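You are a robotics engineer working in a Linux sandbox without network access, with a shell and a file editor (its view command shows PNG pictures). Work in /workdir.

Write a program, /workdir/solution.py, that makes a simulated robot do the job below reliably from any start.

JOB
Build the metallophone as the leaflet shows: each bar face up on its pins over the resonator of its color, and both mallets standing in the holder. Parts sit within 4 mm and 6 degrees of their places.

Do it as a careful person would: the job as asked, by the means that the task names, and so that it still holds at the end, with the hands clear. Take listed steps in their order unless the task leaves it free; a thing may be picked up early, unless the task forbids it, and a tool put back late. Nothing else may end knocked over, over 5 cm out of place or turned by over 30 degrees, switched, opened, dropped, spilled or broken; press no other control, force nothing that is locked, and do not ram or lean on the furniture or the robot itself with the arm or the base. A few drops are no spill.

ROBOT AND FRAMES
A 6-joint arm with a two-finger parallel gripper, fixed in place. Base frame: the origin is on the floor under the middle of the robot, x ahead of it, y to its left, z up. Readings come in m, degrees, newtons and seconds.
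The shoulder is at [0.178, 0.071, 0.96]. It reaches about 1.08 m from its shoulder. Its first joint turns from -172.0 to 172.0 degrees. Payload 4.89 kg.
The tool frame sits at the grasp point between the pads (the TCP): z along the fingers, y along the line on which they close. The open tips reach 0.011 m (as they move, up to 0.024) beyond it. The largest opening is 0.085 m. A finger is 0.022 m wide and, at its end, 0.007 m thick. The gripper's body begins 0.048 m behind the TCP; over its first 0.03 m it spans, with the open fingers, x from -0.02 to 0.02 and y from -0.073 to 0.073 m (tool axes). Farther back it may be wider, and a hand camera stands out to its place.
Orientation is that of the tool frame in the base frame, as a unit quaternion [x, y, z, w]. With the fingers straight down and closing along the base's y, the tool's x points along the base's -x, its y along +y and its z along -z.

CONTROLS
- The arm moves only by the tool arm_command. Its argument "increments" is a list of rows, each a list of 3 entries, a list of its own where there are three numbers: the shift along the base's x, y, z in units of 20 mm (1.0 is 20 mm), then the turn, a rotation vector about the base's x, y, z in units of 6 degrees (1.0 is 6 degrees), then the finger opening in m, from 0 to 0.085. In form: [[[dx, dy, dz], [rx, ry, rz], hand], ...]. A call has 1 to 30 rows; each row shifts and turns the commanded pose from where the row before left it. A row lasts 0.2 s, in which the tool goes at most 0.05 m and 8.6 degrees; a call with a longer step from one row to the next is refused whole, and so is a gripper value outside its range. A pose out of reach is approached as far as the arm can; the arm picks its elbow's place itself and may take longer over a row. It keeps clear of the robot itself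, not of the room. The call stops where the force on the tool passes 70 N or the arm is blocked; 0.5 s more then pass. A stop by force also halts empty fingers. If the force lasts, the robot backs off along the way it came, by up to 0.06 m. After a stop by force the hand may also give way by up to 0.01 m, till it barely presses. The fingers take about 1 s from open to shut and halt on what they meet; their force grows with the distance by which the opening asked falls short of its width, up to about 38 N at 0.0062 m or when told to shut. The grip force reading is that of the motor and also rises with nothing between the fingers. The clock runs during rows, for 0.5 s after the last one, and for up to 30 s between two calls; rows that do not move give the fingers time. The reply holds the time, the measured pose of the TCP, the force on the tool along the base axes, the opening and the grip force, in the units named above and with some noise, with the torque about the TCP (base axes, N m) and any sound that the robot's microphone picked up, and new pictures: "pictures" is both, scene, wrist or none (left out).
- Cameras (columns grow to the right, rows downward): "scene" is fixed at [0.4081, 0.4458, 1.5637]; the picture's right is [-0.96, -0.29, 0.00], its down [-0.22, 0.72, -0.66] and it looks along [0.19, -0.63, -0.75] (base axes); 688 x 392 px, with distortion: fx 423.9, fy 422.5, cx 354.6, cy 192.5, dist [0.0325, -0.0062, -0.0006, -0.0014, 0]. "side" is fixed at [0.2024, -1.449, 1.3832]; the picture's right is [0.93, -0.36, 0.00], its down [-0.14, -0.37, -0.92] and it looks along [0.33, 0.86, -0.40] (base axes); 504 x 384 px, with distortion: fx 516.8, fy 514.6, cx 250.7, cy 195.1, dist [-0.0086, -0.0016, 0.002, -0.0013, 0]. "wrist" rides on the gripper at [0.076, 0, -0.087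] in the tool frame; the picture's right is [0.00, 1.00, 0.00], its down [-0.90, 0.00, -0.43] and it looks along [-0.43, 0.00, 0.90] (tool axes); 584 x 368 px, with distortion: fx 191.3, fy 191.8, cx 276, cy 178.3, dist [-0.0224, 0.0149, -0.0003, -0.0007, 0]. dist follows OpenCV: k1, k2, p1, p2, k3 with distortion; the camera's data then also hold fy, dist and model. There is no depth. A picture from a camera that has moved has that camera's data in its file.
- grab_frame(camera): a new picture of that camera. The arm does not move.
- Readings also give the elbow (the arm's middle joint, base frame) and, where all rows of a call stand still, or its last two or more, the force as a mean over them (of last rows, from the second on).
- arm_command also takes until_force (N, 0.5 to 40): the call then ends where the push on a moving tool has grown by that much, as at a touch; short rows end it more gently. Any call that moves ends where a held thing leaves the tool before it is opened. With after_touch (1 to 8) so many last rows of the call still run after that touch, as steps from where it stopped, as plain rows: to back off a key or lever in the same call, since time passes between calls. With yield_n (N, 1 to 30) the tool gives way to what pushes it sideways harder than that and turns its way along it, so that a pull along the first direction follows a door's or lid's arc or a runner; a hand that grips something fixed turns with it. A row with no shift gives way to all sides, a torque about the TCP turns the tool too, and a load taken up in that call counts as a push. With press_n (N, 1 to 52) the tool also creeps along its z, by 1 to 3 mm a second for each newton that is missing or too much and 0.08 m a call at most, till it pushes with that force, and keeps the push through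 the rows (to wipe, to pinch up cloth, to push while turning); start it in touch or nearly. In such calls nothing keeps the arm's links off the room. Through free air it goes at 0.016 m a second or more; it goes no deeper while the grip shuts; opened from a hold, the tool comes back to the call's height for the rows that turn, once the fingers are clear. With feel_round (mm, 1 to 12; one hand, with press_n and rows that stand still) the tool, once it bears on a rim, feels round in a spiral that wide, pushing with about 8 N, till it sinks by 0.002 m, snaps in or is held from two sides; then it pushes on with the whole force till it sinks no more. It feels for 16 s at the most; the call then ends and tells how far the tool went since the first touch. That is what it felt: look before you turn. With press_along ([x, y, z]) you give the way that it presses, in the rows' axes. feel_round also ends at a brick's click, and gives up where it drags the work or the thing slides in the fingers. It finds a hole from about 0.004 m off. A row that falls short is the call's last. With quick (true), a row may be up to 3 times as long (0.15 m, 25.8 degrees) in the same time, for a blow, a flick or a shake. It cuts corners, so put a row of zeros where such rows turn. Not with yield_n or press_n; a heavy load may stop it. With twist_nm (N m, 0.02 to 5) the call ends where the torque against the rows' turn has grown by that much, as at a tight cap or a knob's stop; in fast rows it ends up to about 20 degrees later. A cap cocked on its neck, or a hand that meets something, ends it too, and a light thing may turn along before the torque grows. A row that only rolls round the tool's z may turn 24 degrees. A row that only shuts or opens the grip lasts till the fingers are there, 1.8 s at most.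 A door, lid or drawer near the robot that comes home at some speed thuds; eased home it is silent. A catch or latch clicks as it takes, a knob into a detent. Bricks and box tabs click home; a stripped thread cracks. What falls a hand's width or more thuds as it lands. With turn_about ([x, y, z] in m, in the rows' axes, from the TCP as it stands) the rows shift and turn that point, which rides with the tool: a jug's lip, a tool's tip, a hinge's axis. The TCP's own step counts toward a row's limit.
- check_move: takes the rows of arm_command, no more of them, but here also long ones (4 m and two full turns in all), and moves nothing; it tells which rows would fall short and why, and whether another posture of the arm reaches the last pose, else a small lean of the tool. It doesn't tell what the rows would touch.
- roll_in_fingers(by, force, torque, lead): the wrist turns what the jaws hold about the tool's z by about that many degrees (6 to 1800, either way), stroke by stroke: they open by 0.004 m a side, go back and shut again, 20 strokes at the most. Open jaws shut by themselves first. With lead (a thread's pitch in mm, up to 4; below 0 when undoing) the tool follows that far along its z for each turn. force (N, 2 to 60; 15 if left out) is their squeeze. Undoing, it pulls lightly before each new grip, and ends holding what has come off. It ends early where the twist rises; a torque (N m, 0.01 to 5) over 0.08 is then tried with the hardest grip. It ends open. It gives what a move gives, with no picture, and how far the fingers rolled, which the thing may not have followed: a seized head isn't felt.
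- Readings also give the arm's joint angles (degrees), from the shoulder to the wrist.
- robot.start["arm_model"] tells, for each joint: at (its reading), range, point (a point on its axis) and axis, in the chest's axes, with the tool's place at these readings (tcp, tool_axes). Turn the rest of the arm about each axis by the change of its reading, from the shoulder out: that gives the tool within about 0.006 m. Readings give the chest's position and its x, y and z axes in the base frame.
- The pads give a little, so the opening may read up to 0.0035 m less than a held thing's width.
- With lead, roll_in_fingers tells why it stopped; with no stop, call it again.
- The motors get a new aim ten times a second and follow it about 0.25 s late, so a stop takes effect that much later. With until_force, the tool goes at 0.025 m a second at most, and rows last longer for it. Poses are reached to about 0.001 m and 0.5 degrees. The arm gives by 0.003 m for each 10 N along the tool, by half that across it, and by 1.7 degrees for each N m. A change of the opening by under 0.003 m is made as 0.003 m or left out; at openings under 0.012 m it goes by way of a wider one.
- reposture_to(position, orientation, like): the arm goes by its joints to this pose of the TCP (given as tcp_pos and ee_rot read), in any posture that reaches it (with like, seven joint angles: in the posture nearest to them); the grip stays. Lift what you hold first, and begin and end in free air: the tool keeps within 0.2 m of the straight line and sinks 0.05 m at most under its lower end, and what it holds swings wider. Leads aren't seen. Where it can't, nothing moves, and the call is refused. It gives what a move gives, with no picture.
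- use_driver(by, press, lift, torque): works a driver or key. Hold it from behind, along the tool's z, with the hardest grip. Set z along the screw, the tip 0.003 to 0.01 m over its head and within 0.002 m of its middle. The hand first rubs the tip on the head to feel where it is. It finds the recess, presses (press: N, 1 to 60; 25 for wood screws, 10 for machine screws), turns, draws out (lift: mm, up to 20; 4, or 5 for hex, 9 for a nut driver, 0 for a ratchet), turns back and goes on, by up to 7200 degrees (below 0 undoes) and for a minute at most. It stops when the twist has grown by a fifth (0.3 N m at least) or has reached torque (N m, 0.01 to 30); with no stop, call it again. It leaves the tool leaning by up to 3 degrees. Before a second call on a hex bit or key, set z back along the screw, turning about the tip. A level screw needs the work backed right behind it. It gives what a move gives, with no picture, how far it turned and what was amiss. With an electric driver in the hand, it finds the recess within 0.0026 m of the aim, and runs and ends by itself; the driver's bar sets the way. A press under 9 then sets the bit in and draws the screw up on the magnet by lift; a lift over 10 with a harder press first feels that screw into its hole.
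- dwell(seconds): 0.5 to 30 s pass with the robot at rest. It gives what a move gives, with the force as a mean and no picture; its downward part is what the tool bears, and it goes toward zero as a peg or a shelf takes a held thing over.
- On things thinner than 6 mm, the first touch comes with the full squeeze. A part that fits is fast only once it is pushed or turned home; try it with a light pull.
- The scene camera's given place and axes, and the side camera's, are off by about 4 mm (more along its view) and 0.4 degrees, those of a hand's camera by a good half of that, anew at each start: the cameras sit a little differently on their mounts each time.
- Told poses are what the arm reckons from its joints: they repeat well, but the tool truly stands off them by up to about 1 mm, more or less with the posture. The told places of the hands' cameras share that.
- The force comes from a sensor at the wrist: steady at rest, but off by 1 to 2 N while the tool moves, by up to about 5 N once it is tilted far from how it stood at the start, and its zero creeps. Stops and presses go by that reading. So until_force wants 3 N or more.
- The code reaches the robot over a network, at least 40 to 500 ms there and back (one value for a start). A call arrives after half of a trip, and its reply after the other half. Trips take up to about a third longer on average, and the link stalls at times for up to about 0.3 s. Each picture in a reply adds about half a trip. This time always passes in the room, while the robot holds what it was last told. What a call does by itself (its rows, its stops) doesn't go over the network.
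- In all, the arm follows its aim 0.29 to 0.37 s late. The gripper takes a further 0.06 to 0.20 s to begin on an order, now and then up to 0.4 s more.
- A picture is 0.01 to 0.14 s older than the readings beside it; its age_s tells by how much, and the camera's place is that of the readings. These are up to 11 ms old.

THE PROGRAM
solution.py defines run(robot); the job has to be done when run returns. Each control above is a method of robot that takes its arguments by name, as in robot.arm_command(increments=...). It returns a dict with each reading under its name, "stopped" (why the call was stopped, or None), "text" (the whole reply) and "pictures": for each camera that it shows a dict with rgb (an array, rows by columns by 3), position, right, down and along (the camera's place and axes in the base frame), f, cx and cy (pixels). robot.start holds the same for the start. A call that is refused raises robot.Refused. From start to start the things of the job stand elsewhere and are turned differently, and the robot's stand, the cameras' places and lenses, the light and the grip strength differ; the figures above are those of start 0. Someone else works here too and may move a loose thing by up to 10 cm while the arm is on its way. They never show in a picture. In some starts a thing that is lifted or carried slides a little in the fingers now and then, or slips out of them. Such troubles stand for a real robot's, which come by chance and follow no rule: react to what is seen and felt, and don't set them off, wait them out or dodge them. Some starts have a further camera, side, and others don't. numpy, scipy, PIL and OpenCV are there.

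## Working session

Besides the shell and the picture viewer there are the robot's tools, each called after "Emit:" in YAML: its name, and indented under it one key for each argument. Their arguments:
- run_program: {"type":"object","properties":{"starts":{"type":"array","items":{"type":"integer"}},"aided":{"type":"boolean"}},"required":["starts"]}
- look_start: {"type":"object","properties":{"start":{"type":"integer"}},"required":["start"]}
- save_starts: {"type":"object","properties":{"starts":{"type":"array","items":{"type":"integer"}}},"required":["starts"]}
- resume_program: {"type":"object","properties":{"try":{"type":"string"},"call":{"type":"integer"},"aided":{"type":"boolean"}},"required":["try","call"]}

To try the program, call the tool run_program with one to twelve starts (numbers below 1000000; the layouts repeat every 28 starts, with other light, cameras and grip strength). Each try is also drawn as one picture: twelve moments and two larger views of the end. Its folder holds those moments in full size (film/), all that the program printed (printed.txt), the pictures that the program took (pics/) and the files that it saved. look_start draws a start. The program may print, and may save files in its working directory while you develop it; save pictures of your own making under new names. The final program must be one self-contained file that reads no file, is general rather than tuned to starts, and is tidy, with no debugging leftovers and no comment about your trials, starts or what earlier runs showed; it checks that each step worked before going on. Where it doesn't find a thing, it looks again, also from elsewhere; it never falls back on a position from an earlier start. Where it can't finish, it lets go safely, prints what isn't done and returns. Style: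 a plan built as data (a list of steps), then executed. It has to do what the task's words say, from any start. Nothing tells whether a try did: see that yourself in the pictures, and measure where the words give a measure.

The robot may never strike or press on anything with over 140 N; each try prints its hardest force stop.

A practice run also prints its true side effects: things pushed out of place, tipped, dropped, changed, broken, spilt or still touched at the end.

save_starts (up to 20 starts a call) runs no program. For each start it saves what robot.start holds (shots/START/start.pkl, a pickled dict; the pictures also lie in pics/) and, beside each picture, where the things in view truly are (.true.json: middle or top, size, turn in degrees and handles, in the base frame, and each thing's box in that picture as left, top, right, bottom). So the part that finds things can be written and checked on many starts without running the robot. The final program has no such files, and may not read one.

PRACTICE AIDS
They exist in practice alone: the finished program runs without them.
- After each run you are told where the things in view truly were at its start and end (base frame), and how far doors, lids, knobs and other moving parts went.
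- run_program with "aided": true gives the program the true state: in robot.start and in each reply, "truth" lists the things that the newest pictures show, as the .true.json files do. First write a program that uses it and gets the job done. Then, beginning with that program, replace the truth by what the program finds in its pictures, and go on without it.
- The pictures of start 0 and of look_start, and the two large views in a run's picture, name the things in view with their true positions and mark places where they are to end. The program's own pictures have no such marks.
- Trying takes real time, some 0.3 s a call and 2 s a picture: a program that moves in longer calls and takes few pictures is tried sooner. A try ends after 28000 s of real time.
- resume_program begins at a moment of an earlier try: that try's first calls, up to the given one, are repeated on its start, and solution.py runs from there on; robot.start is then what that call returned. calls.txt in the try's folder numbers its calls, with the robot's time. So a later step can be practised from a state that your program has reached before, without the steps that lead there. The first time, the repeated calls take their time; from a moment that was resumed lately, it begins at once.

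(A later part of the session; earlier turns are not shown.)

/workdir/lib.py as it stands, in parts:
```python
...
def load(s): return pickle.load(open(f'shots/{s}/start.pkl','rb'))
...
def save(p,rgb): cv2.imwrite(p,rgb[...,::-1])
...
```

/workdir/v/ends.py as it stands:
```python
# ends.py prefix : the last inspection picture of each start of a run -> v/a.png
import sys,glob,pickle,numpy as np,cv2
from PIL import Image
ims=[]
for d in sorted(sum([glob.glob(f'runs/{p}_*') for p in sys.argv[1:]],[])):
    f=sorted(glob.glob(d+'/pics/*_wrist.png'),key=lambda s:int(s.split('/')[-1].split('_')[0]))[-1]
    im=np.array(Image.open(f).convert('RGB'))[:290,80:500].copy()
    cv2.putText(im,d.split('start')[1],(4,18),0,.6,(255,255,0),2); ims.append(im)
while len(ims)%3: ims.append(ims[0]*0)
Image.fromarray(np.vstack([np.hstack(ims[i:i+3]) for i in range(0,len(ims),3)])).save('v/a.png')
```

Emit:
run_program:
  starts: [13005,7000,8012,9027,10010,11025]

```text
start 13005: the program ran to its end; ended at 694 s after 286 calls; force stops 0; side effects: none; picture: runs/033_start13005/film.png
truly, at the start (base frame, m): pin rail middle [0.66, -0.17, 0.765], turned -90.0 degrees; pin rail middle [0.715, -0.17, 0.765], turned -90.0 degrees; low c tone bar middle [0.818, 0.16, 0.76], turned -90.0 degrees; red resonator middle [0.828, -0.466, 0.788], turned -90.0 degrees; d tone bar middle [0.65, 0.16, 0.76], turned -90.0 degrees; orange resonator middle [0.768, -0.526, 0.784], turned -90.0 degrees; e tone bar middle [0.93, 0.16, 0.76], turned -90.0 degrees; yellow resonator middle [0.828, -0.586, 0.78], turned -90.0 degrees; f tone bar middle [0.706, 0.16, 0.76], turned -90.0 degrees; green resonator middle [0.768, -0.406, 0.778], turned -90.0 degrees; g tone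 bar middle [0.65, -0.5, 0.76], turned -90.0 degrees; blue resonator middle [0.768, -0.586, 0.775], turned -90.0 degrees; a tone bar middle [0.874, 0.16, 0.76], turned -90.0 degrees; purple resonator middle [0.828, -0.526, 0.772], turned -90.0 degrees; b tone bar middle [0.762, 0.16, 0.76], turned -90.0 degrees; pink resonator middle [0.768, -0.466, 0.769], turned -90.0 degrees
truly, at the end (base frame, m): pin rail middle [0.804, -0.151, 0.841], turned -87.0 degrees; pin rail middle [0.896, -0.151, 0.841], turned -93.0 degrees; low c tone bar middle [0.85, -0.012, 0.846], turned 0.0 degrees; red resonator middle [0.849, -0.012, 0.798], turned -52.0 degrees; d tone bar middle [0.85, -0.05, 0.846], turned 0.0 degrees; orange resonator middle [0.85, -0.051, 0.802], turned -108.0 degrees; e tone bar middle [0.85, -0.091, 0.846], turned 0.0 degrees; yellow resonator middle [0.85, -0.091, 0.806], turned -131.0 degrees; f tone bar middle [0.85, -0.132, 0.846], turned 0.0 degrees; green resonator middle [0.85, -0.132, 0.808], turned -79.0 degrees; g tone bar middle [0.849, -0.17, 0.846], turned 0.0 degrees; blue resonator middle [0.85, -0.172, 0.811], turned -125.0 degrees; a tone bar middle [0.85, -0.211, 0.846], turned 0.0 degrees; purple resonator middle [0.85, -0.211, 0.814], turned -135.0 degrees; b tone bar middle [0.85, -0.251, 0.846], turned 0.0 degrees; pink resonator middle [0.85, -0.252, 0.817], turned -80.0 degrees
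The metallophone is built.

start 7000: the program ran to its end; ended at 954 s after 335 calls; force stops 0; side effects: none; picture: runs/033_start7000/film.png
truly, at the start (base frame, m): pin rail middle [0.56, -0.27, 0.765], turned -90.0 degrees; pin rail middle [0.615, -0.27, 0.765], turned -90.0 degrees; low c tone bar middle [0.718, 0.06, 0.76], turned -90.0 degrees; red resonator middle [0.728, -0.566, 0.788], turned -90.0 degrees; d tone bar middle [0.55, 0.06, 0.76], turned -90.0 degrees; orange resonator middle [0.668, -0.626, 0.784], turned -90.0 degrees; e tone bar middle [0.83, 0.06, 0.76], turned -90.0 degrees; yellow resonator middle [0.728, -0.686, 0.78], turned -90.0 degrees; f tone bar middle [0.606, 0.06, 0.76], turned -90.0 degrees; green resonator middle [0.668, -0.506, 0.778], turned -90.0 degrees; g tone bar middle [0.55, -0.6, 0.76], turned -90.0 degrees; blue resonator middle [0.656, -0.685, 0.775], turned -157.0 degrees; a tone bar middle [0.763, 0.073, 0.76], turned -87.0 degrees; purple resonator middle [0.739, -0.633, 0.772], turned -125.0 degrees; b tone bar middle [0.662, 0.06, 0.76], turned -90.0 degrees; pink resonator middle [0.668, -0.566, 0.769], turned -90.0 degrees
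truly, at the end (base frame, m): pin rail middle [0.704, -0.252, 0.841], turned -86.0 degrees; pin rail middle [0.796, -0.252, 0.841], turned -93.0 degrees; low c tone bar middle [0.75, -0.111, 0.846], turned 0.0 degrees; red resonator middle [0.751, -0.112, 0.798], turned -70.0 degrees; d tone bar middle [0.75, -0.152, 0.846], turned 0.0 degrees; orange resonator middle [0.751, -0.152, 0.802], turned -80.0 degrees; e tone bar middle [0.749, -0.191, 0.846], turned 0.0 degrees; yellow resonator middle [0.75, -0.192, 0.806], turned 146.0 degrees; f tone bar middle [0.75, -0.232, 0.846], turned 0.0 degrees; green resonator middle [0.75, -0.232, 0.808], turned -70.0 degrees; g tone bar middle [0.75, -0.272, 0.846], turned 0.0 degrees; blue resonator middle [0.75, -0.272, 0.811], turned -171.0 degrees; a tone bar middle [0.75, -0.311, 0.846], turned 0.0 degrees; purple resonator middle [0.75, -0.312, 0.814], turned -164.0 degrees; b tone bar middle [0.75, -0.351, 0.846], turned 0.0 degrees; pink resonator middle [0.749, -0.353, 0.817], turned -74.0 degrees
The metallophone is built.

start 8012: the program ran to its end; ended at 786 s after 308 calls; force stops 0; side effects: none; picture: runs/033_start8012/film.png
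truly, at the start (base frame, m): pin rail middle [0.56, -0.27, 0.765], turned -90.0 degrees; pin rail middle [0.615, -0.27, 0.765], turned -90.0 degrees; low c tone bar middle [0.718, 0.06, 0.76], turned -90.0 degrees; red resonator middle [0.719, -0.561, 0.788], turned -70.0 degrees; d tone bar middle [0.55, 0.06, 0.76], turned -90.0 degrees; orange resonator middle [0.668, -0.626, 0.784], turned -90.0 degrees; e tone bar middle [0.83, 0.06, 0.76], turned -90.0 degrees; yellow resonator middle [0.728, -0.686, 0.78], turned -90.0 degrees; f tone bar middle [0.606, 0.06, 0.76], turned -90.0 degrees; green resonator middle [0.609, -0.497, 0.778], turned -174.0 degrees; g tone bar middle [0.55, -0.6, 0.76], turned -90.0 degrees; blue resonator middle [0.661, -0.696, 0.775], turned -4.0 degrees; a tone bar middle [0.774, 0.06, 0.76], turned -90.0 degrees; purple resonator middle [0.728, -0.626, 0.772], turned -90.0 degrees; b tone bar middle [0.662, 0.06, 0.76], turned -90.0 degrees; pink resonator middle [0.886, -0.412, 0.761], turned 68.0 degrees
truly, at the end (base frame, m): pin rail middle [0.704, -0.252, 0.841], turned -87.0 degrees; pin rail middle [0.796, -0.252, 0.841], turned -94.0 degrees; low c tone bar middle [0.75, -0.111, 0.846], turned 0.0 degrees; red resonator middle [0.75, -0.112, 0.798], turned -39.0 degrees; d tone bar middle [0.75, -0.152, 0.846], turned 0.0 degrees; orange resonator middle [0.75, -0.152, 0.802], turned -78.0 degrees; e tone bar middle [0.75, -0.192, 0.846], turned 0.0 degrees; yellow resonator middle [0.75, -0.192, 0.806], turned -124.0 degrees; f tone bar middle [0.75, -0.231, 0.846], turned 0.0 degrees; green resonator middle [0.75, -0.233, 0.808], turned -151.0 degrees; g tone bar middle [0.749, -0.271, 0.846], turned 0.0 degrees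; blue resonator middle [0.75, -0.272, 0.811], turned -39.0 degrees; a tone bar middle [0.75, -0.312, 0.846], turned 0.0 degrees; purple resonator middle [0.75, -0.313, 0.814], turned -126.0 degrees; b tone bar middle [0.75, -0.351, 0.846], turned 0.0 degrees; pink resonator middle [0.75, -0.352, 0.817], turned 131.0 degrees
The metallophone is built.

start 9027: the program ran to its end; ended at 770 s after 298 calls; force stops 0; side effects: none; picture: runs/033_start9027/film.png
truly, at the start (base frame, m): pin rail middle [0.606, -0.125, 0.756], turned 90.0 degrees; pin rail middle [0.715, -0.12, 0.765], turned -90.0 degrees; low c tone bar middle [0.818, 0.21, 0.76], turned -90.0 degrees; red resonator middle [0.828, -0.416, 0.788], turned -90.0 degrees; d tone bar middle [0.65, 0.21, 0.76], turned -90.0 degrees; orange resonator middle [0.768, -0.476, 0.784], turned -90.0 degrees; e tone bar middle [0.93, 0.21, 0.76], turned -90.0 degrees; yellow resonator middle [0.828, -0.536, 0.78], turned -90.0 degrees; f tone bar middle [0.706, 0.21, 0.76], turned -90.0 degrees; green resonator middle [0.696, -0.334, 0.778], turned -176.0 degrees; g tone bar middle [0.65, -0.45, 0.76], turned -90.0 degrees; blue resonator middle [0.768, -0.536, 0.775], turned -90.0 degrees; a tone bar middle [0.874, 0.21, 0.76], turned -90.0 degrees; purple resonator middle [0.828, -0.476, 0.772], turned -90.0 degrees; b tone bar middle [0.762, 0.21, 0.76], turned -90.0 degrees; pink resonator middle [0.768, -0.416, 0.769], turned -90.0 degrees
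truly, at the end (base frame, m): pin rail middle [0.804, -0.102, 0.841], turned 93.0 degrees; pin rail middle [0.897, -0.102, 0.841], turned -93.0 degrees; low c tone bar middle [0.851, 0.039, 0.846], turned 0.0 degrees; red resonator middle [0.85, 0.037, 0.798], turned -54.0 degrees; d tone bar middle [0.851, -0.002, 0.846], turned 0.0 degrees; orange resonator middle [0.85, -0.002, 0.802], turned -70.0 degrees; e tone bar middle [0.851, -0.041, 0.846], turned 0.0 degrees; yellow resonator middle [0.85, -0.042, 0.806], turned -119.0 degrees; f tone bar middle [0.85, -0.082, 0.846], turned 0.0 degrees; green resonator middle [0.851, -0.082, 0.808], turned -167.0 degrees; g tone bar middle [0.85, -0.121, 0.846], turned 0.0 degrees; blue resonator middle [0.85, -0.122, 0.811], turned -109.0 degrees; a tone bar middle [0.85, -0.161, 0.846], turned 0.0 degrees; purple resonator middle [0.85, -0.162, 0.814], turned -111.0 degrees; b tone bar middle [0.85, -0.201, 0.846], turned 0.0 degrees; pink resonator middle [0.85, -0.201, 0.817], turned -79.0 degrees
The metallophone is built.

start 10010: the program ran to its end; ended at 788 s after 321 calls; force stops 0; side effects: none; picture: runs/033_start10010/film.png
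truly, at the start (base frame, m): pin rail middle [0.61, -0.17, 0.765], turned -90.0 degrees; pin rail middle [0.665, -0.17, 0.765], turned -90.0 degrees; low c tone bar middle [0.768, 0.16, 0.76], turned -90.0 degrees; red resonator middle [0.945, -0.327, 0.777], turned -164.0 degrees; d tone bar middle [0.6, 0.16, 0.76], turned -90.0 degrees; orange resonator middle [0.718, -0.526, 0.784], turned -90.0 degrees; e tone bar middle [0.88, 0.16, 0.76], turned -90.0 degrees; yellow resonator middle [0.763, -0.594, 0.78], turned -179.0 degrees; f tone bar middle [0.656, 0.16, 0.76], turned -90.0 degrees; green resonator middle [0.718, -0.406, 0.778], turned -90.0 degrees; g tone bar middle [0.6, -0.5, 0.76], turned -90.0 degrees; blue resonator middle [0.718, -0.586, 0.775], turned -90.0 degrees; a tone bar middle [0.824, 0.16, 0.76], turned -90.0 degrees; purple resonator middle [0.778, -0.526, 0.772], turned -90.0 degrees; b tone bar middle [0.712, 0.16, 0.76], turned -90.0 degrees; pink resonator middle [0.718, -0.466, 0.769], turned -90.0 degrees
truly, at the end (base frame, m): pin rail middle [0.753, -0.153, 0.841], turned -87.0 degrees; pin rail middle [0.846, -0.153, 0.841], turned -93.0 degrees; low c tone bar middle [0.8, -0.012, 0.846], turned 0.0 degrees; red resonator middle [0.799, -0.012, 0.798], turned 178.0 degrees; d tone bar middle [0.8, -0.052, 0.846], turned 0.0 degrees; orange resonator middle [0.8, -0.052, 0.802], turned -56.0 degrees; e tone bar middle [0.8, -0.092, 0.846], turned 0.0 degrees; yellow resonator middle [0.8, -0.092, 0.806], turned 138.0 degrees; f tone bar middle [0.799, -0.132, 0.846], turned 0.0 degrees; green resonator middle [0.8, -0.132, 0.808], turned -68.0 degrees; g tone bar middle [0.8, -0.172, 0.846], turned 0.0 degrees;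 blue resonator middle [0.8, -0.172, 0.811], turned -100.0 degrees; a tone bar middle [0.799, -0.213, 0.846], turned 0.0 degrees; purple resonator middle [0.8, -0.212, 0.814], turned -124.0 degrees; b tone bar middle [0.799, -0.252, 0.846], turned 0.0 degrees; pink resonator middle [0.8, -0.253, 0.817], turned -79.0 degrees
The metallophone is built.

start 11025: the program ran to its end; ended at 715 s after 281 calls; force stops 0; side effects: none; picture: runs/033_start11025/film.png
truly, at the start (base frame, m): pin rail middle [0.61, -0.12, 0.765], turned -90.0 degrees; pin rail middle [0.665, -0.12, 0.765], turned -90.0 degrees; low c tone bar middle [0.768, 0.21, 0.76], turned -90.0 degrees; red resonator middle [0.726, -0.481, 0.788], turned -156.0 degrees; d tone bar middle [0.6, 0.21, 0.76], turned -90.0 degrees; orange resonator middle [0.66, -0.348, 0.784], turned 12.0 degrees; e tone bar middle [0.88, 0.21, 0.76], turned -90.0 degrees; yellow resonator middle [0.778, -0.536, 0.78], turned -90.0 degrees; f tone bar middle [0.656, 0.21, 0.76], turned -90.0 degrees; green resonator middle [0.718, -0.356, 0.778], turned -90.0 degrees; g tone bar middle [0.577, -0.434, 0.758], turned -78.0 degrees; blue resonator middle [0.718, -0.536, 0.775], turned -90.0 degrees; a tone bar middle [0.824, 0.21, 0.76], turned -90.0 degrees; purple resonator middle [0.782, -0.439, 0.772], turned 20.0 degrees; b tone bar middle [0.712, 0.21, 0.76], turned -90.0 degrees; pink resonator middle [0.718, -0.416, 0.769], turned -90.0 degrees
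truly, at the end (base frame, m): pin rail middle [0.847, -0.102, 0.841], turned -93.0 degrees; pin rail middle [0.754, -0.102, 0.841], turned -87.0 degrees; low c tone bar middle [0.8, 0.038, 0.846], turned 0.0 degrees; red resonator middle [0.8, 0.037, 0.798], turned -113.0 degrees; d tone bar middle [0.8, -0.001, 0.846], turned 0.0 degrees; orange resonator middle [0.801, -0.002, 0.802], turned 43.0 degrees; e tone bar middle [0.8, -0.041, 0.846], turned 0.0 degrees; yellow resonator middle [0.8, -0.043, 0.806], turned -108.0 degrees; f tone bar middle [0.8, -0.082, 0.846], turned 0.0 degrees; green resonator middle [0.8, -0.081, 0.808], turned -72.0 degrees; g tone bar middle [0.801, -0.121, 0.846], turned 0.0 degrees; blue resonator middle [0.8, -0.122, 0.811], turned -71.0 degrees; a tone bar middle [0.8, -0.162, 0.846], turned 0.0 degrees; purple resonator middle [0.8, -0.162, 0.814], turned 34.0 degrees; b tone bar middle [0.8, -0.201, 0.846], turned 0.0 degrees; pink resonator middle [0.8, -0.202, 0.817], turned -74.0 degrees
The metallophone is built.
```

```bash
cd /workdir && export OMP_NUM_THREADS=1 && python v/ends.py 033
```

```text
(no output)
```

View /workdir/v/a.png

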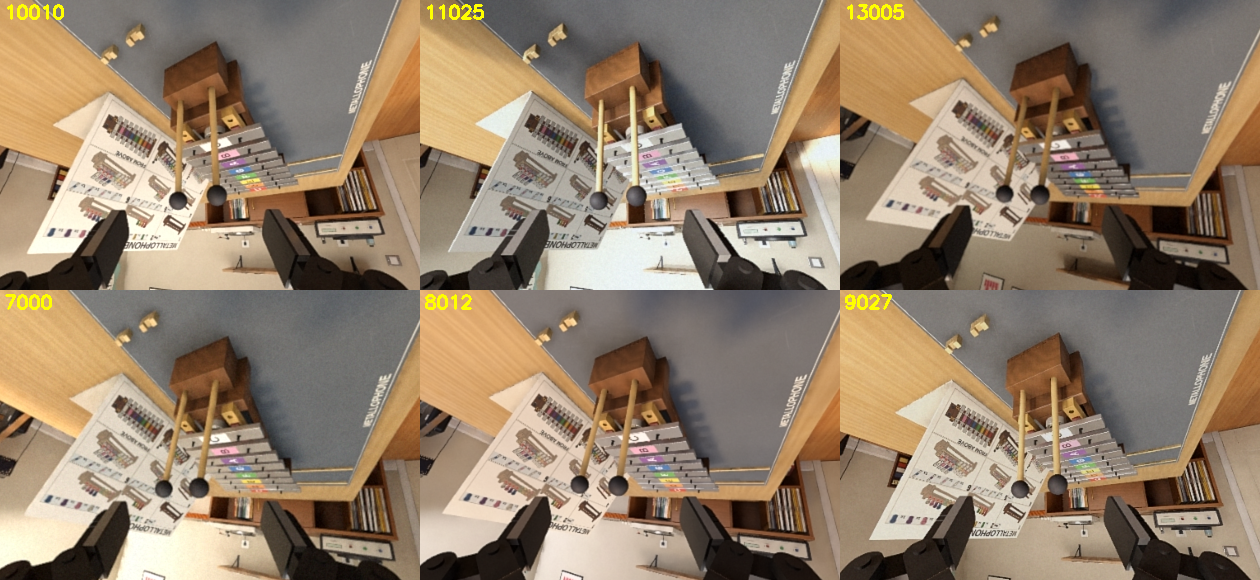

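View /workdir/runs/033_start9027/film.png

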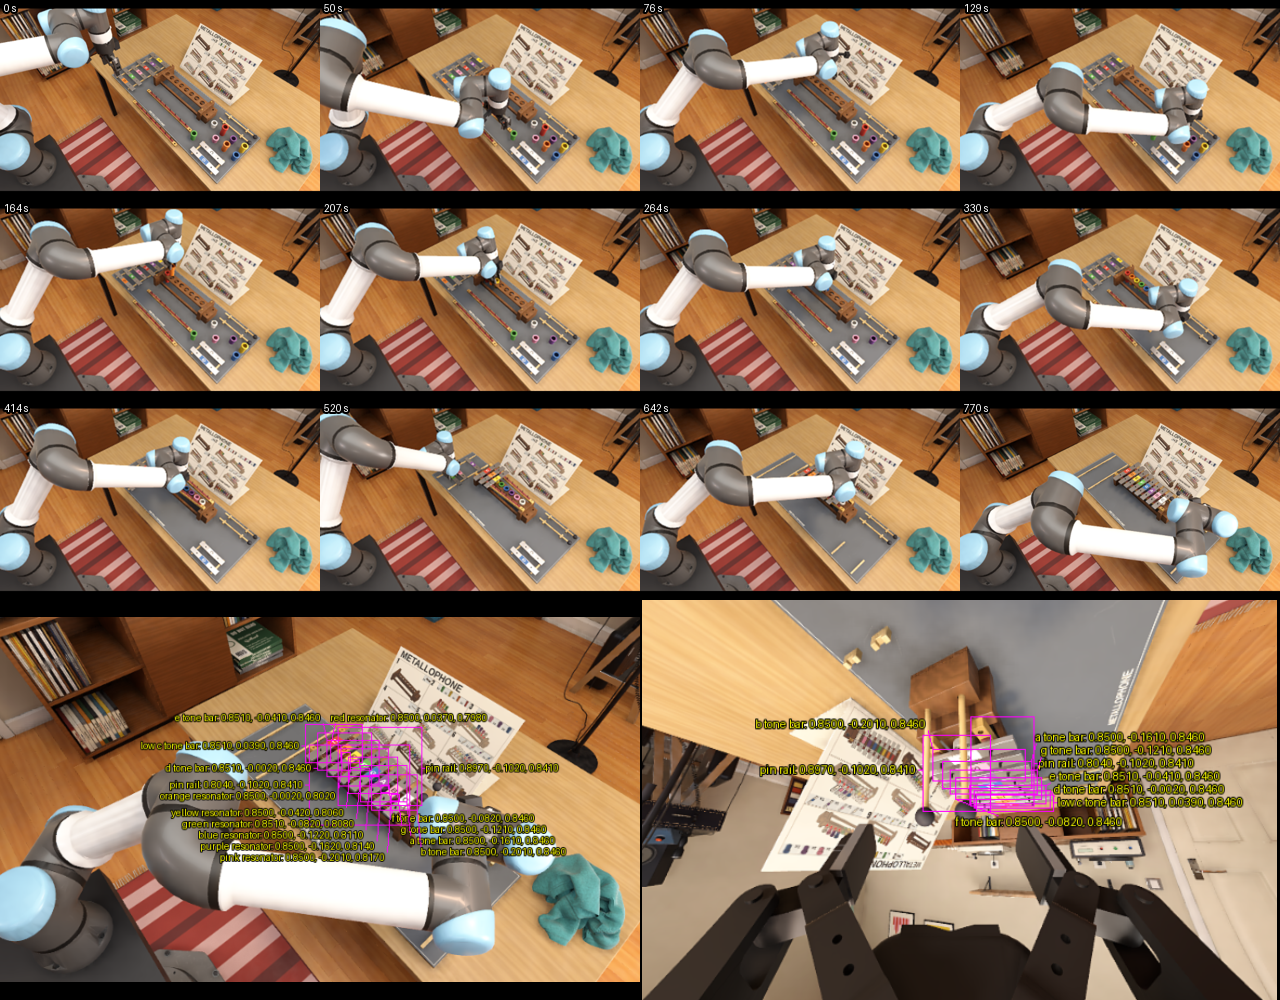

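```bash
cd /workdir; grep -n -i -A22 "def rail_shape\|class Rail" src/*.py | head -120; ls runs/033_start9027/pics | head -30
```

```text
src/c_parts.py:85:class Rail(Part):
src/c_parts.py-86-    """A pin rail along x, with its origin in the middle of its underside."""
src/c_parts.py-87-
src/c_parts.py-88-    stances, repeats = [np.eye(3), turn(X, 90)], np.outer((-0.08, -0.04, 0.04, 0.08), X)
src/c_parts.py-89-    PINS = HOLE_ROW * np.hypot(1, RAIL_SLANT)
src/c_parts.py-90-
src/c_parts.py-91-    def __init__(self, side):
src/c_parts.py-92-        shape = Shape()
src/c_parts.py-93-        shape.box((-182, 182), (-8, 8), (0, RAIL_TOP))
src/c_parts.py-94-        shape.box((-157.5, 157.5), (-5.5, 5.5), (RAIL_TOP, FELT_TOP), 0.5)
src/c_parts.py-95-        for end in (-1, 1):
src/c_parts.py-96-            shape.circle((end * 171.3, 0, RAIL_TOP), 3.4, tone=-1)
src/c_parts.py-97-        for x in self.PINS:
src/c_parts.py-98-            shape.rod(x, 0, (FELT_TOP, PIN_TOP - 0.5), 1.9, -1)
src/c_parts.py-99-        shape.paint('maple', np.linspace(-178, 178, 8), (-7, 7), [3])
src/c_parts.py-100-        shape.paint('black', self.PINS, [0], [26])
src/c_parts.py-101-        grips = [grip((x, 0, 3 + 11 * sin(abs(tilt))), tilted(tilt), 16, 0, 2, abs(x) / 30)
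src/c_parts.py-102-                 for x in (0, -20, 20, -40, 40) for tilt in (0, -12, 12)]
src/c_parts.py-103-        grips += [grip((x, side * y, z), turn(X, -side * tilt) @ turn(Z, yaw) @ DOWN, 3.8, 0, 2,
src/c_parts.py-104-                       AWKWARD + (z - 19) / 4, 1)  # by a pin, if it is hemmed in or lies on its side
src/c_parts.py-105-                  for x in self.PINS[3:5] for side in (-1, 1) for yaw in (-90, 90)
src/c_parts.py-106-                  for tilt, y, z in ((0, 5, 19), (0, 5, 23), (45, 1, 21.5), (55, -0.3, 23.7), (65, -2.2, 26.4))]
src/c_parts.py-107-        seat = pose((side * rail_x(0) * MM, 0, FRAME_TOP * MM), axes_from(Z, (side * RAIL_SLANT, 1, 0)))
000_scene.json
000_scene.png
000_side.json
000_side.png
000_wrist.json
000_wrist.png
002_wrist.json
002_wrist.png
005_wrist.json
005_wrist.png
007_wrist.json
007_wrist.png
010_wrist.json
010_wrist.png
013_wrist.json
013_wrist.png
015_wrist.json
015_wrist.png
018_wrist.json
018_wrist.png
020_wrist.json
020_wrist.png
023_wrist.json
023_wrist.png
025_wrist.json
025_wrist.png
028_wrist.json
028_wrist.png
030_wrist.json
030_wrist.png
```

```bash
cd /workdir && export OMP_NUM_THREADS=1 && python - <<'E'
import glob,json,numpy as np
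from PIL import Image
fs=sorted(glob.glob('runs/033_start9027/pics/*_wrist.png'))[1:14]
ims=[np.array(Image.open(f).convert('RGB'))[:260,60:500] for f in fs]
while len(ims)%3: ims.append(ims[0]*0)
Image.fromarray(np.vstack([np.hstack(ims[i:i+3]) for i in range(0,len(ims),3)])).save('v/a.png')
for s in (3,11):
    t=json.load(open(glob.glob(f'shots/{s}/pics/*scene*.true.json')[0]))
    t=t if isinstance(t,list) else t.get('things',t)
    for x in t:
        if 'rail' in str(x): print(s,x)
E
```

```text
3 {'name': 'pin rail', 'centre': [0.66, -0.12, 0.765], 'size': [0.364, 0.016, 0.033], 'yaw': -90.0, 'tilt': 0, 'foot_top_z': [0.749, 0.782], 'box': [287, 173, 362, 265]}
3 {'name': 'pin rail', 'centre': [0.715, -0.12, 0.765], 'size': [0.364, 0.016, 0.033], 'yaw': -90.0, 'tilt': 0, 'foot_top_z': [0.749, 0.782], 'box': [307, 168, 385, 256]}
11 {'name': 'pin rail', 'centre': [0.606, -0.125, 0.756], 'size': [0.364, 0.016, 0.033], 'yaw': 90.0, 'tilt': 0, 'foot_top_z': [0.74, 0.773], 'box': [284, 175, 355, 279]}
11 {'name': 'pin rail', 'centre': [0.715, -0.12, 0.765], 'size': [0.364, 0.016, 0.033], 'yaw': -90.0, 'tilt': 0, 'foot_top_z': [0.749, 0.782], 'box': [317, 158, 391, 252]}
```

View /workdir/v/a.png

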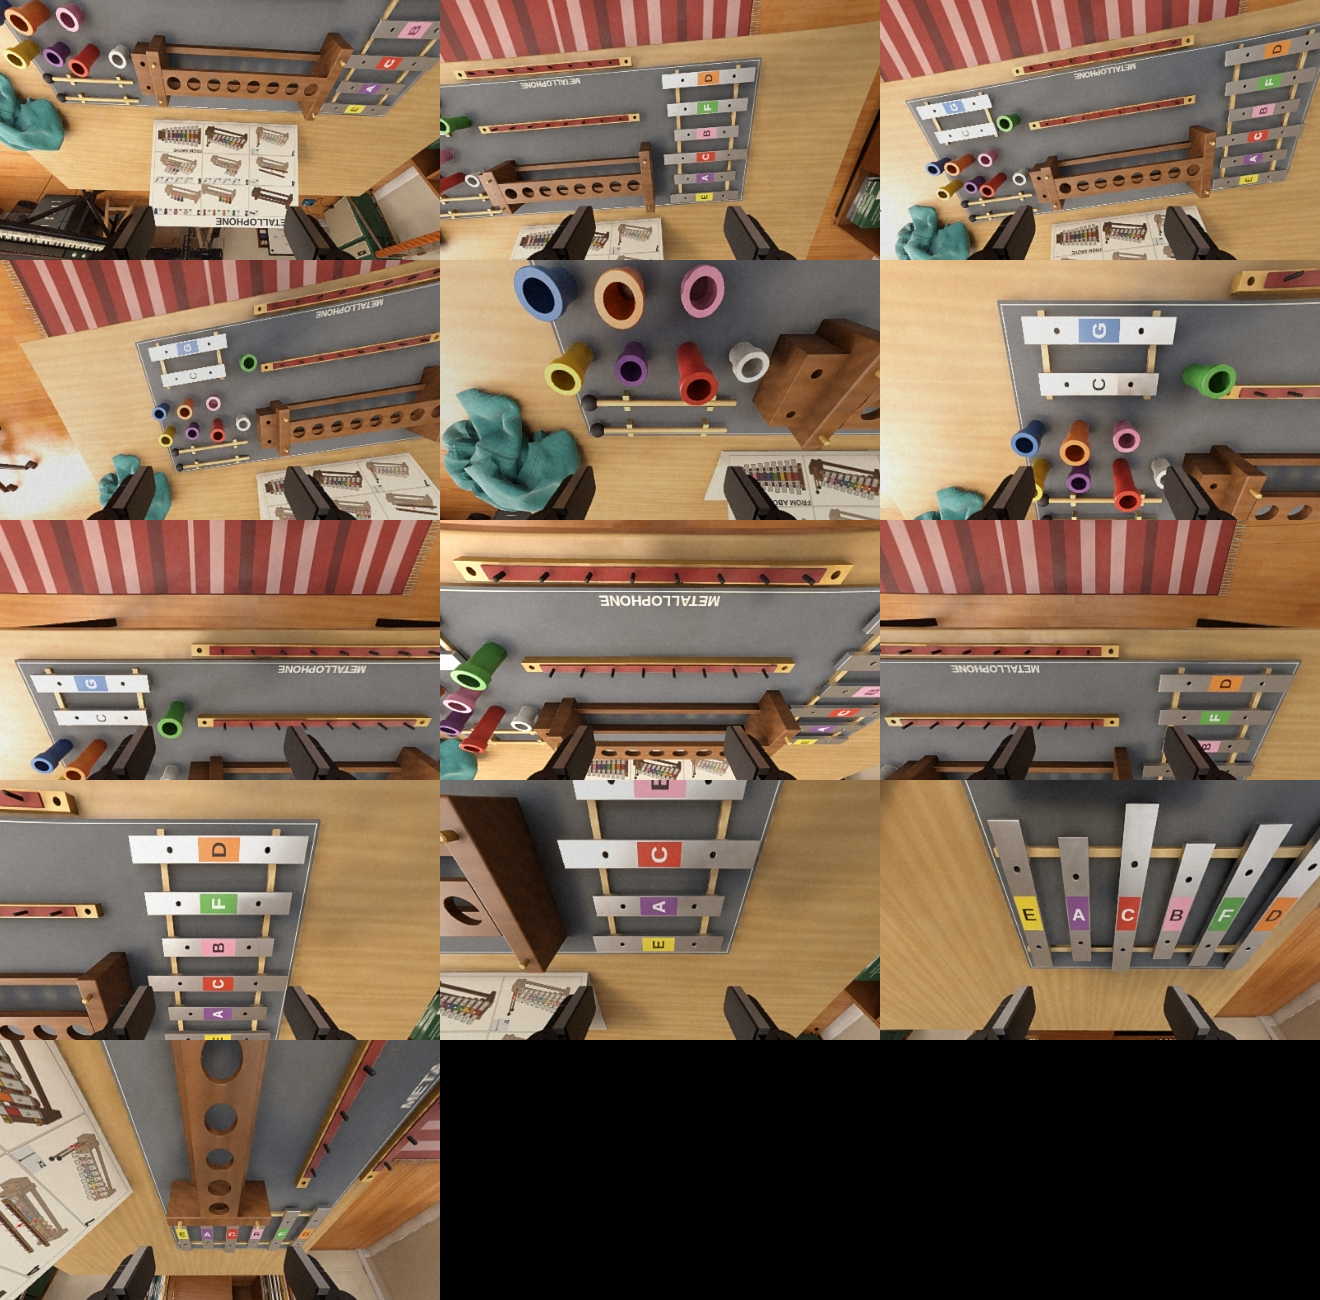

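Emit:
run_program:
  starts: [12006,14017,15005,16022,17016,18003]

```text
start 12006: the program ran to its end; ended at 796 s after 318 calls; force stops 0; side effects: none; picture: runs/034_start12006/film.png
truly, at the start (base frame, m): pin rail middle [0.61, -0.22, 0.765], turned -90.0 degrees; pin rail middle [0.665, -0.22, 0.765], turned -90.0 degrees; low c tone bar middle [0.768, 0.11, 0.76], turned -90.0 degrees; red resonator middle [0.778, -0.516, 0.788], turned -90.0 degrees; d tone bar middle [0.6, 0.11, 0.76], turned -90.0 degrees; orange resonator middle [0.718, -0.576, 0.784], turned -90.0 degrees; e tone bar middle [0.88, 0.11, 0.76], turned -90.0 degrees; yellow resonator middle [0.778, -0.636, 0.78], turned -90.0 degrees; f tone bar middle [0.656, 0.11, 0.76], turned -90.0 degrees; green resonator middle [0.937, -0.329, 0.767], turned 134.0 degrees; g tone bar middle [0.586, -0.554, 0.76], turned 73.0 degrees; blue resonator middle [0.708, -0.628, 0.775], turned 118.0 degrees; a tone bar middle [0.824, 0.11, 0.76], turned -90.0 degrees; purple resonator middle [0.778, -0.576, 0.772], turned -90.0 degrees; b tone bar middle [0.712, 0.11, 0.76], turned -90.0 degrees; pink resonator middle [0.678, -0.443, 0.769], turned -117.0 degrees
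truly, at the end (base frame, m): pin rail middle [0.753, -0.202, 0.841], turned -87.0 degrees; pin rail middle [0.846, -0.202, 0.841], turned -93.0 degrees; low c tone bar middle [0.8, -0.061, 0.846], turned 0.0 degrees; red resonator middle [0.8, -0.062, 0.798], turned -68.0 degrees; d tone bar middle [0.8, -0.101, 0.846], turned 0.0 degrees; orange resonator middle [0.8, -0.103, 0.802], turned -78.0 degrees; e tone bar middle [0.8, -0.141, 0.846], turned 0.0 degrees; yellow resonator middle [0.801, -0.142, 0.806], turned -135.0 degrees; f tone bar middle [0.8, -0.181, 0.846], turned 0.0 degrees; green resonator middle [0.799, -0.182, 0.808], turned -171.0 degrees; g tone bar middle [0.8, -0.222, 0.846], turned 0.0 degrees; blue resonator middle [0.801, -0.223, 0.811], turned 117.0 degrees; a tone bar middle [0.799, -0.261, 0.846], turned 0.0 degrees; purple resonator middle [0.8, -0.262, 0.814], turned -124.0 degrees; b tone bar middle [0.8, -0.301, 0.846], turned 0.0 degrees; pink resonator middle [0.8, -0.302, 0.817], turned -110.0 degrees
The metallophone is built.

start 14017: the program ran to its end; ended at 845 s after 327 calls; force stops 0; side effects: none; picture: runs/034_start14017/film.png
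truly, at the start (base frame, m): pin rail middle [0.597, -0.155, 0.748], turned 89.0 degrees; pin rail middle [0.715, -0.17, 0.765], turned -90.0 degrees; low c tone bar middle [0.818, 0.16, 0.76], turned -90.0 degrees; red resonator middle [0.828, -0.466, 0.788], turned -90.0 degrees; d tone bar middle [0.65, 0.16, 0.76], turned -90.0 degrees; orange resonator middle [0.659, -0.375, 0.784], turned -86.0 degrees; e tone bar middle [0.93, 0.16, 0.76], turned -90.0 degrees; yellow resonator middle [0.828, -0.586, 0.78], turned -90.0 degrees; f tone bar middle [0.706, 0.16, 0.76], turned -90.0 degrees; green resonator middle [0.768, -0.406, 0.778], turned -90.0 degrees; g tone bar middle [0.65, -0.5, 0.76], turned -90.0 degrees; blue resonator middle [0.777, -0.49, 0.775], turned 30.0 degrees; a tone bar middle [0.874, 0.16, 0.76], turned -90.0 degrees; purple resonator middle [0.829, -0.41, 0.772], turned 82.0 degrees; b tone bar middle [0.762, 0.16, 0.76], turned -90.0 degrees; pink resonator middle [0.669, -0.269, 0.769], turned -20.0 degrees
truly, at the end (base frame, m): pin rail middle [0.804, -0.151, 0.841], turned -87.0 degrees; pin rail middle [0.896, -0.151, 0.841], turned -93.0 degrees; low c tone bar middle [0.85, -0.012, 0.846], turned 0.0 degrees; red resonator middle [0.85, -0.012, 0.798], turned -67.0 degrees; d tone bar middle [0.85, -0.051, 0.846], turned 0.0 degrees; orange resonator middle [0.85, -0.051, 0.802], turned -67.0 degrees; e tone bar middle [0.85, -0.092, 0.846], turned 0.0 degrees; yellow resonator middle [0.85, -0.091, 0.806], turned -131.0 degrees; f tone bar middle [0.85, -0.132, 0.846], turned 0.0 degrees; green resonator middle [0.85, -0.132, 0.808], turned -79.0 degrees; g tone bar middle [0.85, -0.172, 0.846], turned 0.0 degrees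; blue resonator middle [0.85, -0.171, 0.811], turned 53.0 degrees; a tone bar middle [0.849, -0.212, 0.846], turned 0.0 degrees; purple resonator middle [0.85, -0.212, 0.814], turned 81.0 degrees; b tone bar middle [0.849, -0.252, 0.846], turned 0.0 degrees; pink resonator middle [0.85, -0.252, 0.817], turned -18.0 degrees
The metallophone is built.

start 15005: the program ran to its end; ended at 881 s after 321 calls; force stops 0; side effects: none; picture: runs/034_start15005/film.png
truly, at the start (base frame, m): pin rail middle [0.543, -0.182, 0.748], turned -90.0 degrees; pin rail middle [0.665, -0.22, 0.765], turned -90.0 degrees; low c tone bar middle [0.768, 0.11, 0.76], turned -90.0 degrees; red resonator middle [0.683, -0.448, 0.788], turned -88.0 degrees; d tone bar middle [0.6, 0.11, 0.76], turned -90.0 degrees; orange resonator middle [0.718, -0.576, 0.784], turned -90.0 degrees; e tone bar middle [0.88, 0.11, 0.76], turned -90.0 degrees; yellow resonator middle [0.94, -0.37, 0.769], turned 136.0 degrees; f tone bar middle [0.656, 0.11, 0.76], turned -90.0 degrees; green resonator middle [0.596, -0.432, 0.778], turned 114.0 degrees; g tone bar middle [0.6, -0.55, 0.76], turned -90.0 degrees; blue resonator middle [0.718, -0.636, 0.775], turned -90.0 degrees; a tone bar middle [0.824, 0.11, 0.76], turned -90.0 degrees; purple resonator middle [0.772, -0.544, 0.772], turned 78.0 degrees; b tone bar middle [0.712, 0.11, 0.76], turned -90.0 degrees; pink resonator middle [0.718, -0.499, 0.769], turned 176.0 degrees
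truly, at the end (base frame, m): pin rail middle [0.752, -0.2, 0.841], turned 94.0 degrees; pin rail middle [0.845, -0.2, 0.841], turned -93.0 degrees; low c tone bar middle [0.798, -0.061, 0.846], turned 0.0 degrees; red resonator middle [0.798, -0.061, 0.798], turned -58.0 degrees; d tone bar middle [0.798, -0.101, 0.846], turned 0.0 degrees; orange resonator middle [0.798, -0.101, 0.802], turned -83.0 degrees; e tone bar middle [0.798, -0.141, 0.846], turned 0.0 degrees; yellow resonator middle [0.799, -0.141, 0.806], turned 116.0 degrees; f tone bar middle [0.799, -0.18, 0.846], turned 0.0 degrees; green resonator middle [0.799, -0.18, 0.808], turned 133.0 degrees; g tone bar middle [0.799, -0.221, 0.846], turned 0.0 degrees; blue resonator middle [0.8, -0.221, 0.811], turned -108.0 degrees; a tone bar middle [0.799, -0.261, 0.846], turned 0.0 degrees; purple resonator middle [0.799, -0.26, 0.814], turned 57.0 degrees; b tone bar middle [0.8, -0.301, 0.846], turned 0.0 degrees; pink resonator middle [0.8, -0.301, 0.817], turned -175.0 degrees
The metallophone is built.

start 16022: the program ran to its end; ended at 651 s after 285 calls; force stops 0; side effects: none; picture: runs/034_start16022/film.png
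truly, at the start (base frame, m): pin rail middle [0.592, -0.126, 0.765], turned -90.0 degrees; pin rail middle [0.665, -0.12, 0.765], turned -90.0 degrees; low c tone bar middle [0.768, 0.21, 0.76], turned -90.0 degrees; red resonator middle [0.778, -0.416, 0.788], turned -90.0 degrees; d tone bar middle [0.6, 0.21, 0.76], turned -90.0 degrees; orange resonator middle [0.718, -0.476, 0.784], turned -90.0 degrees; e tone bar middle [0.88, 0.21, 0.76], turned -90.0 degrees; yellow resonator middle [0.778, -0.536, 0.78], turned -90.0 degrees; f tone bar middle [0.656, 0.21, 0.76], turned -90.0 degrees; green resonator middle [0.718, -0.356, 0.778], turned -90.0 degrees; g tone bar middle [0.608, -0.539, 0.756], turned 99.0 degrees; blue resonator middle [0.718, -0.536, 0.775], turned -90.0 degrees; a tone bar middle [0.824, 0.21, 0.76], turned -90.0 degrees; purple resonator middle [0.778, -0.476, 0.772], turned -90.0 degrees; b tone bar middle [0.712, 0.21, 0.76], turned -90.0 degrees; pink resonator middle [0.586, -0.354, 0.769], turned -42.0 degrees
truly, at the end (base frame, m): pin rail middle [0.754, -0.102, 0.841], turned -87.0 degrees; pin rail middle [0.846, -0.102, 0.841], turned -93.0 degrees; low c tone bar middle [0.8, 0.039, 0.846], turned 0.0 degrees; red resonator middle [0.8, 0.038, 0.798], turned -56.0 degrees; d tone bar middle [0.8, -0.001, 0.846], turned 0.0 degrees; orange resonator middle [0.8, -0.002, 0.802], turned -62.0 degrees; e tone bar middle [0.8, -0.041, 0.846], turned 0.0 degrees; yellow resonator middle [0.8, -0.042, 0.806], turned -86.0 degrees; f tone bar middle [0.8, -0.082, 0.846], turned 0.0 degrees; green resonator middle [0.8, -0.083, 0.808], turned -70.0 degrees; g tone bar middle [0.8, -0.122, 0.846], turned 0.0 degrees; blue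 resonator middle [0.801, -0.122, 0.811], turned -73.0 degrees; a tone bar middle [0.8, -0.162, 0.846], turned 0.0 degrees; purple resonator middle [0.8, -0.161, 0.814], turned -78.0 degrees; b tone bar middle [0.8, -0.201, 0.846], turned 0.0 degrees; pink resonator middle [0.8, -0.201, 0.817], turned -26.0 degrees
The metallophone is built.

start 17016: the program ran to its end; ended at 786 s after 283 calls; force stops 0; side effects: none; picture: runs/034_start17016/film.png
truly, at the start (base frame, m): pin rail middle [0.61, -0.07, 0.765], turned -90.0 degrees; pin rail middle [0.665, -0.07, 0.765], turned -90.0 degrees; low c tone bar middle [0.768, 0.26, 0.76], turned -90.0 degrees; red resonator middle [0.778, -0.366, 0.788], turned -90.0 degrees; d tone bar middle [0.6, 0.26, 0.76], turned -90.0 degrees; orange resonator middle [0.783, -0.478, 0.784], turned 107.0 degrees; e tone bar middle [0.88, 0.26, 0.76], turned -90.0 degrees; yellow resonator middle [0.784, -0.311, 0.78], turned -131.0 degrees; f tone bar middle [0.656, 0.26, 0.76], turned -90.0 degrees; green resonator middle [0.718, -0.306, 0.778], turned -90.0 degrees; g tone bar middle [0.6, -0.4, 0.76], turned -90.0 degrees; blue resonator middle [0.718, -0.486, 0.775], turned -90.0 degrees; a tone bar middle [0.824, 0.26, 0.76], turned -90.0 degrees; purple resonator middle [0.778, -0.426, 0.772], turned -90.0 degrees; b tone bar middle [0.712, 0.26, 0.76], turned -90.0 degrees; pink resonator middle [0.718, -0.366, 0.769], turned -90.0 degrees
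truly, at the end (base frame, m): pin rail middle [0.753, -0.052, 0.841], turned -87.0 degrees; pin rail middle [0.846, -0.052, 0.841], turned -94.0 degrees; low c tone bar middle [0.801, 0.089, 0.846], turned 0.0 degrees; red resonator middle [0.8, 0.087, 0.798], turned -64.0 degrees; d tone bar middle [0.8, 0.048, 0.846], turned 0.0 degrees; orange resonator middle [0.8, 0.048, 0.802], turned 127.0 degrees; e tone bar middle [0.8, 0.008, 0.846], turned 0.0 degrees; yellow resonator middle [0.8, 0.008, 0.806], turned -116.0 degrees; f tone bar middle [0.8, -0.032, 0.846], turned 0.0 degrees; green resonator middle [0.8, -0.032, 0.808], turned -69.0 degrees; g tone bar middle [0.799, -0.072, 0.846], turned 0.0 degrees; blue resonator middle [0.8, -0.072, 0.811], turned -71.0 degrees; a tone bar middle [0.8, -0.112, 0.846], turned 0.0 degrees; purple resonator middle [0.8, -0.112, 0.814], turned -78.0 degrees; b tone bar middle [0.799, -0.152, 0.846], turned 0.0 degrees; pink resonator middle [0.8, -0.152, 0.817], turned -80.0 degrees
The metallophone is built.

start 18003: the program ran to its end; ended at 812 s after 350 calls; force stops 0; side effects: none; picture: runs/034_start18003/film.png
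truly, at the start (base frame, m): pin rail middle [0.61, -0.12, 0.765], turned -90.0 degrees; pin rail middle [0.665, -0.12, 0.765], turned -90.0 degrees; low c tone bar middle [0.768, 0.21, 0.76], turned -90.0 degrees; red resonator middle [0.778, -0.416, 0.788], turned -90.0 degrees; d tone bar middle [0.6, 0.21, 0.76], turned -90.0 degrees; orange resonator middle [0.733, -0.474, 0.784], turned -178.0 degrees; e tone bar middle [0.88, 0.21, 0.76], turned -90.0 degrees; yellow resonator middle [0.778, -0.536, 0.78], turned -90.0 degrees; f tone bar middle [0.656, 0.21, 0.76], turned -90.0 degrees; green resonator middle [0.656, -0.344, 0.778], turned -24.0 degrees; g tone bar middle [0.6, -0.45, 0.76], turned -90.0 degrees; blue resonator middle [0.718, -0.536, 0.775], turned -90.0 degrees; a tone bar middle [0.819, 0.187, 0.758], turned 99.0 degrees; purple resonator middle [0.778, -0.476, 0.772], turned -90.0 degrees; b tone bar middle [0.712, 0.21, 0.76], turned -90.0 degrees; pink resonator middle [0.718, -0.416, 0.769], turned -90.0 degrees
truly, at the end (base frame, m): pin rail middle [0.846, -0.103, 0.841], turned -94.0 degrees; pin rail middle [0.754, -0.103, 0.841], turned -87.0 degrees; low c tone bar middle [0.8, 0.037, 0.846], turned 0.0 degrees; red resonator middle [0.801, 0.038, 0.798], turned -56.0 degrees; d tone bar middle [0.8, -0.002, 0.846], turned 0.0 degrees; orange resonator middle [0.801, -0.002, 0.802], turned -147.0 degrees; e tone bar middle [0.8, -0.042, 0.846], turned 0.0 degrees; yellow resonator middle [0.8, -0.042, 0.806], turned -87.0 degrees; f tone bar middle [0.8, -0.082, 0.846], turned 0.0 degrees; green resonator middle [0.8, -0.082, 0.808], turned -12.0 degrees; g tone bar middle [0.799, -0.122, 0.846], turned 0.0 degrees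; blue resonator middle [0.8, -0.122, 0.811], turned -58.0 degrees; a tone bar middle [0.799, -0.162, 0.846], turned 0.0 degrees; purple resonator middle [0.8, -0.162, 0.814], turned -79.0 degrees; b tone bar middle [0.8, -0.202, 0.846], turned 0.0 degrees; pink resonator middle [0.8, -0.202, 0.817], turned -79.0 degrees
The metallophone is built.
```

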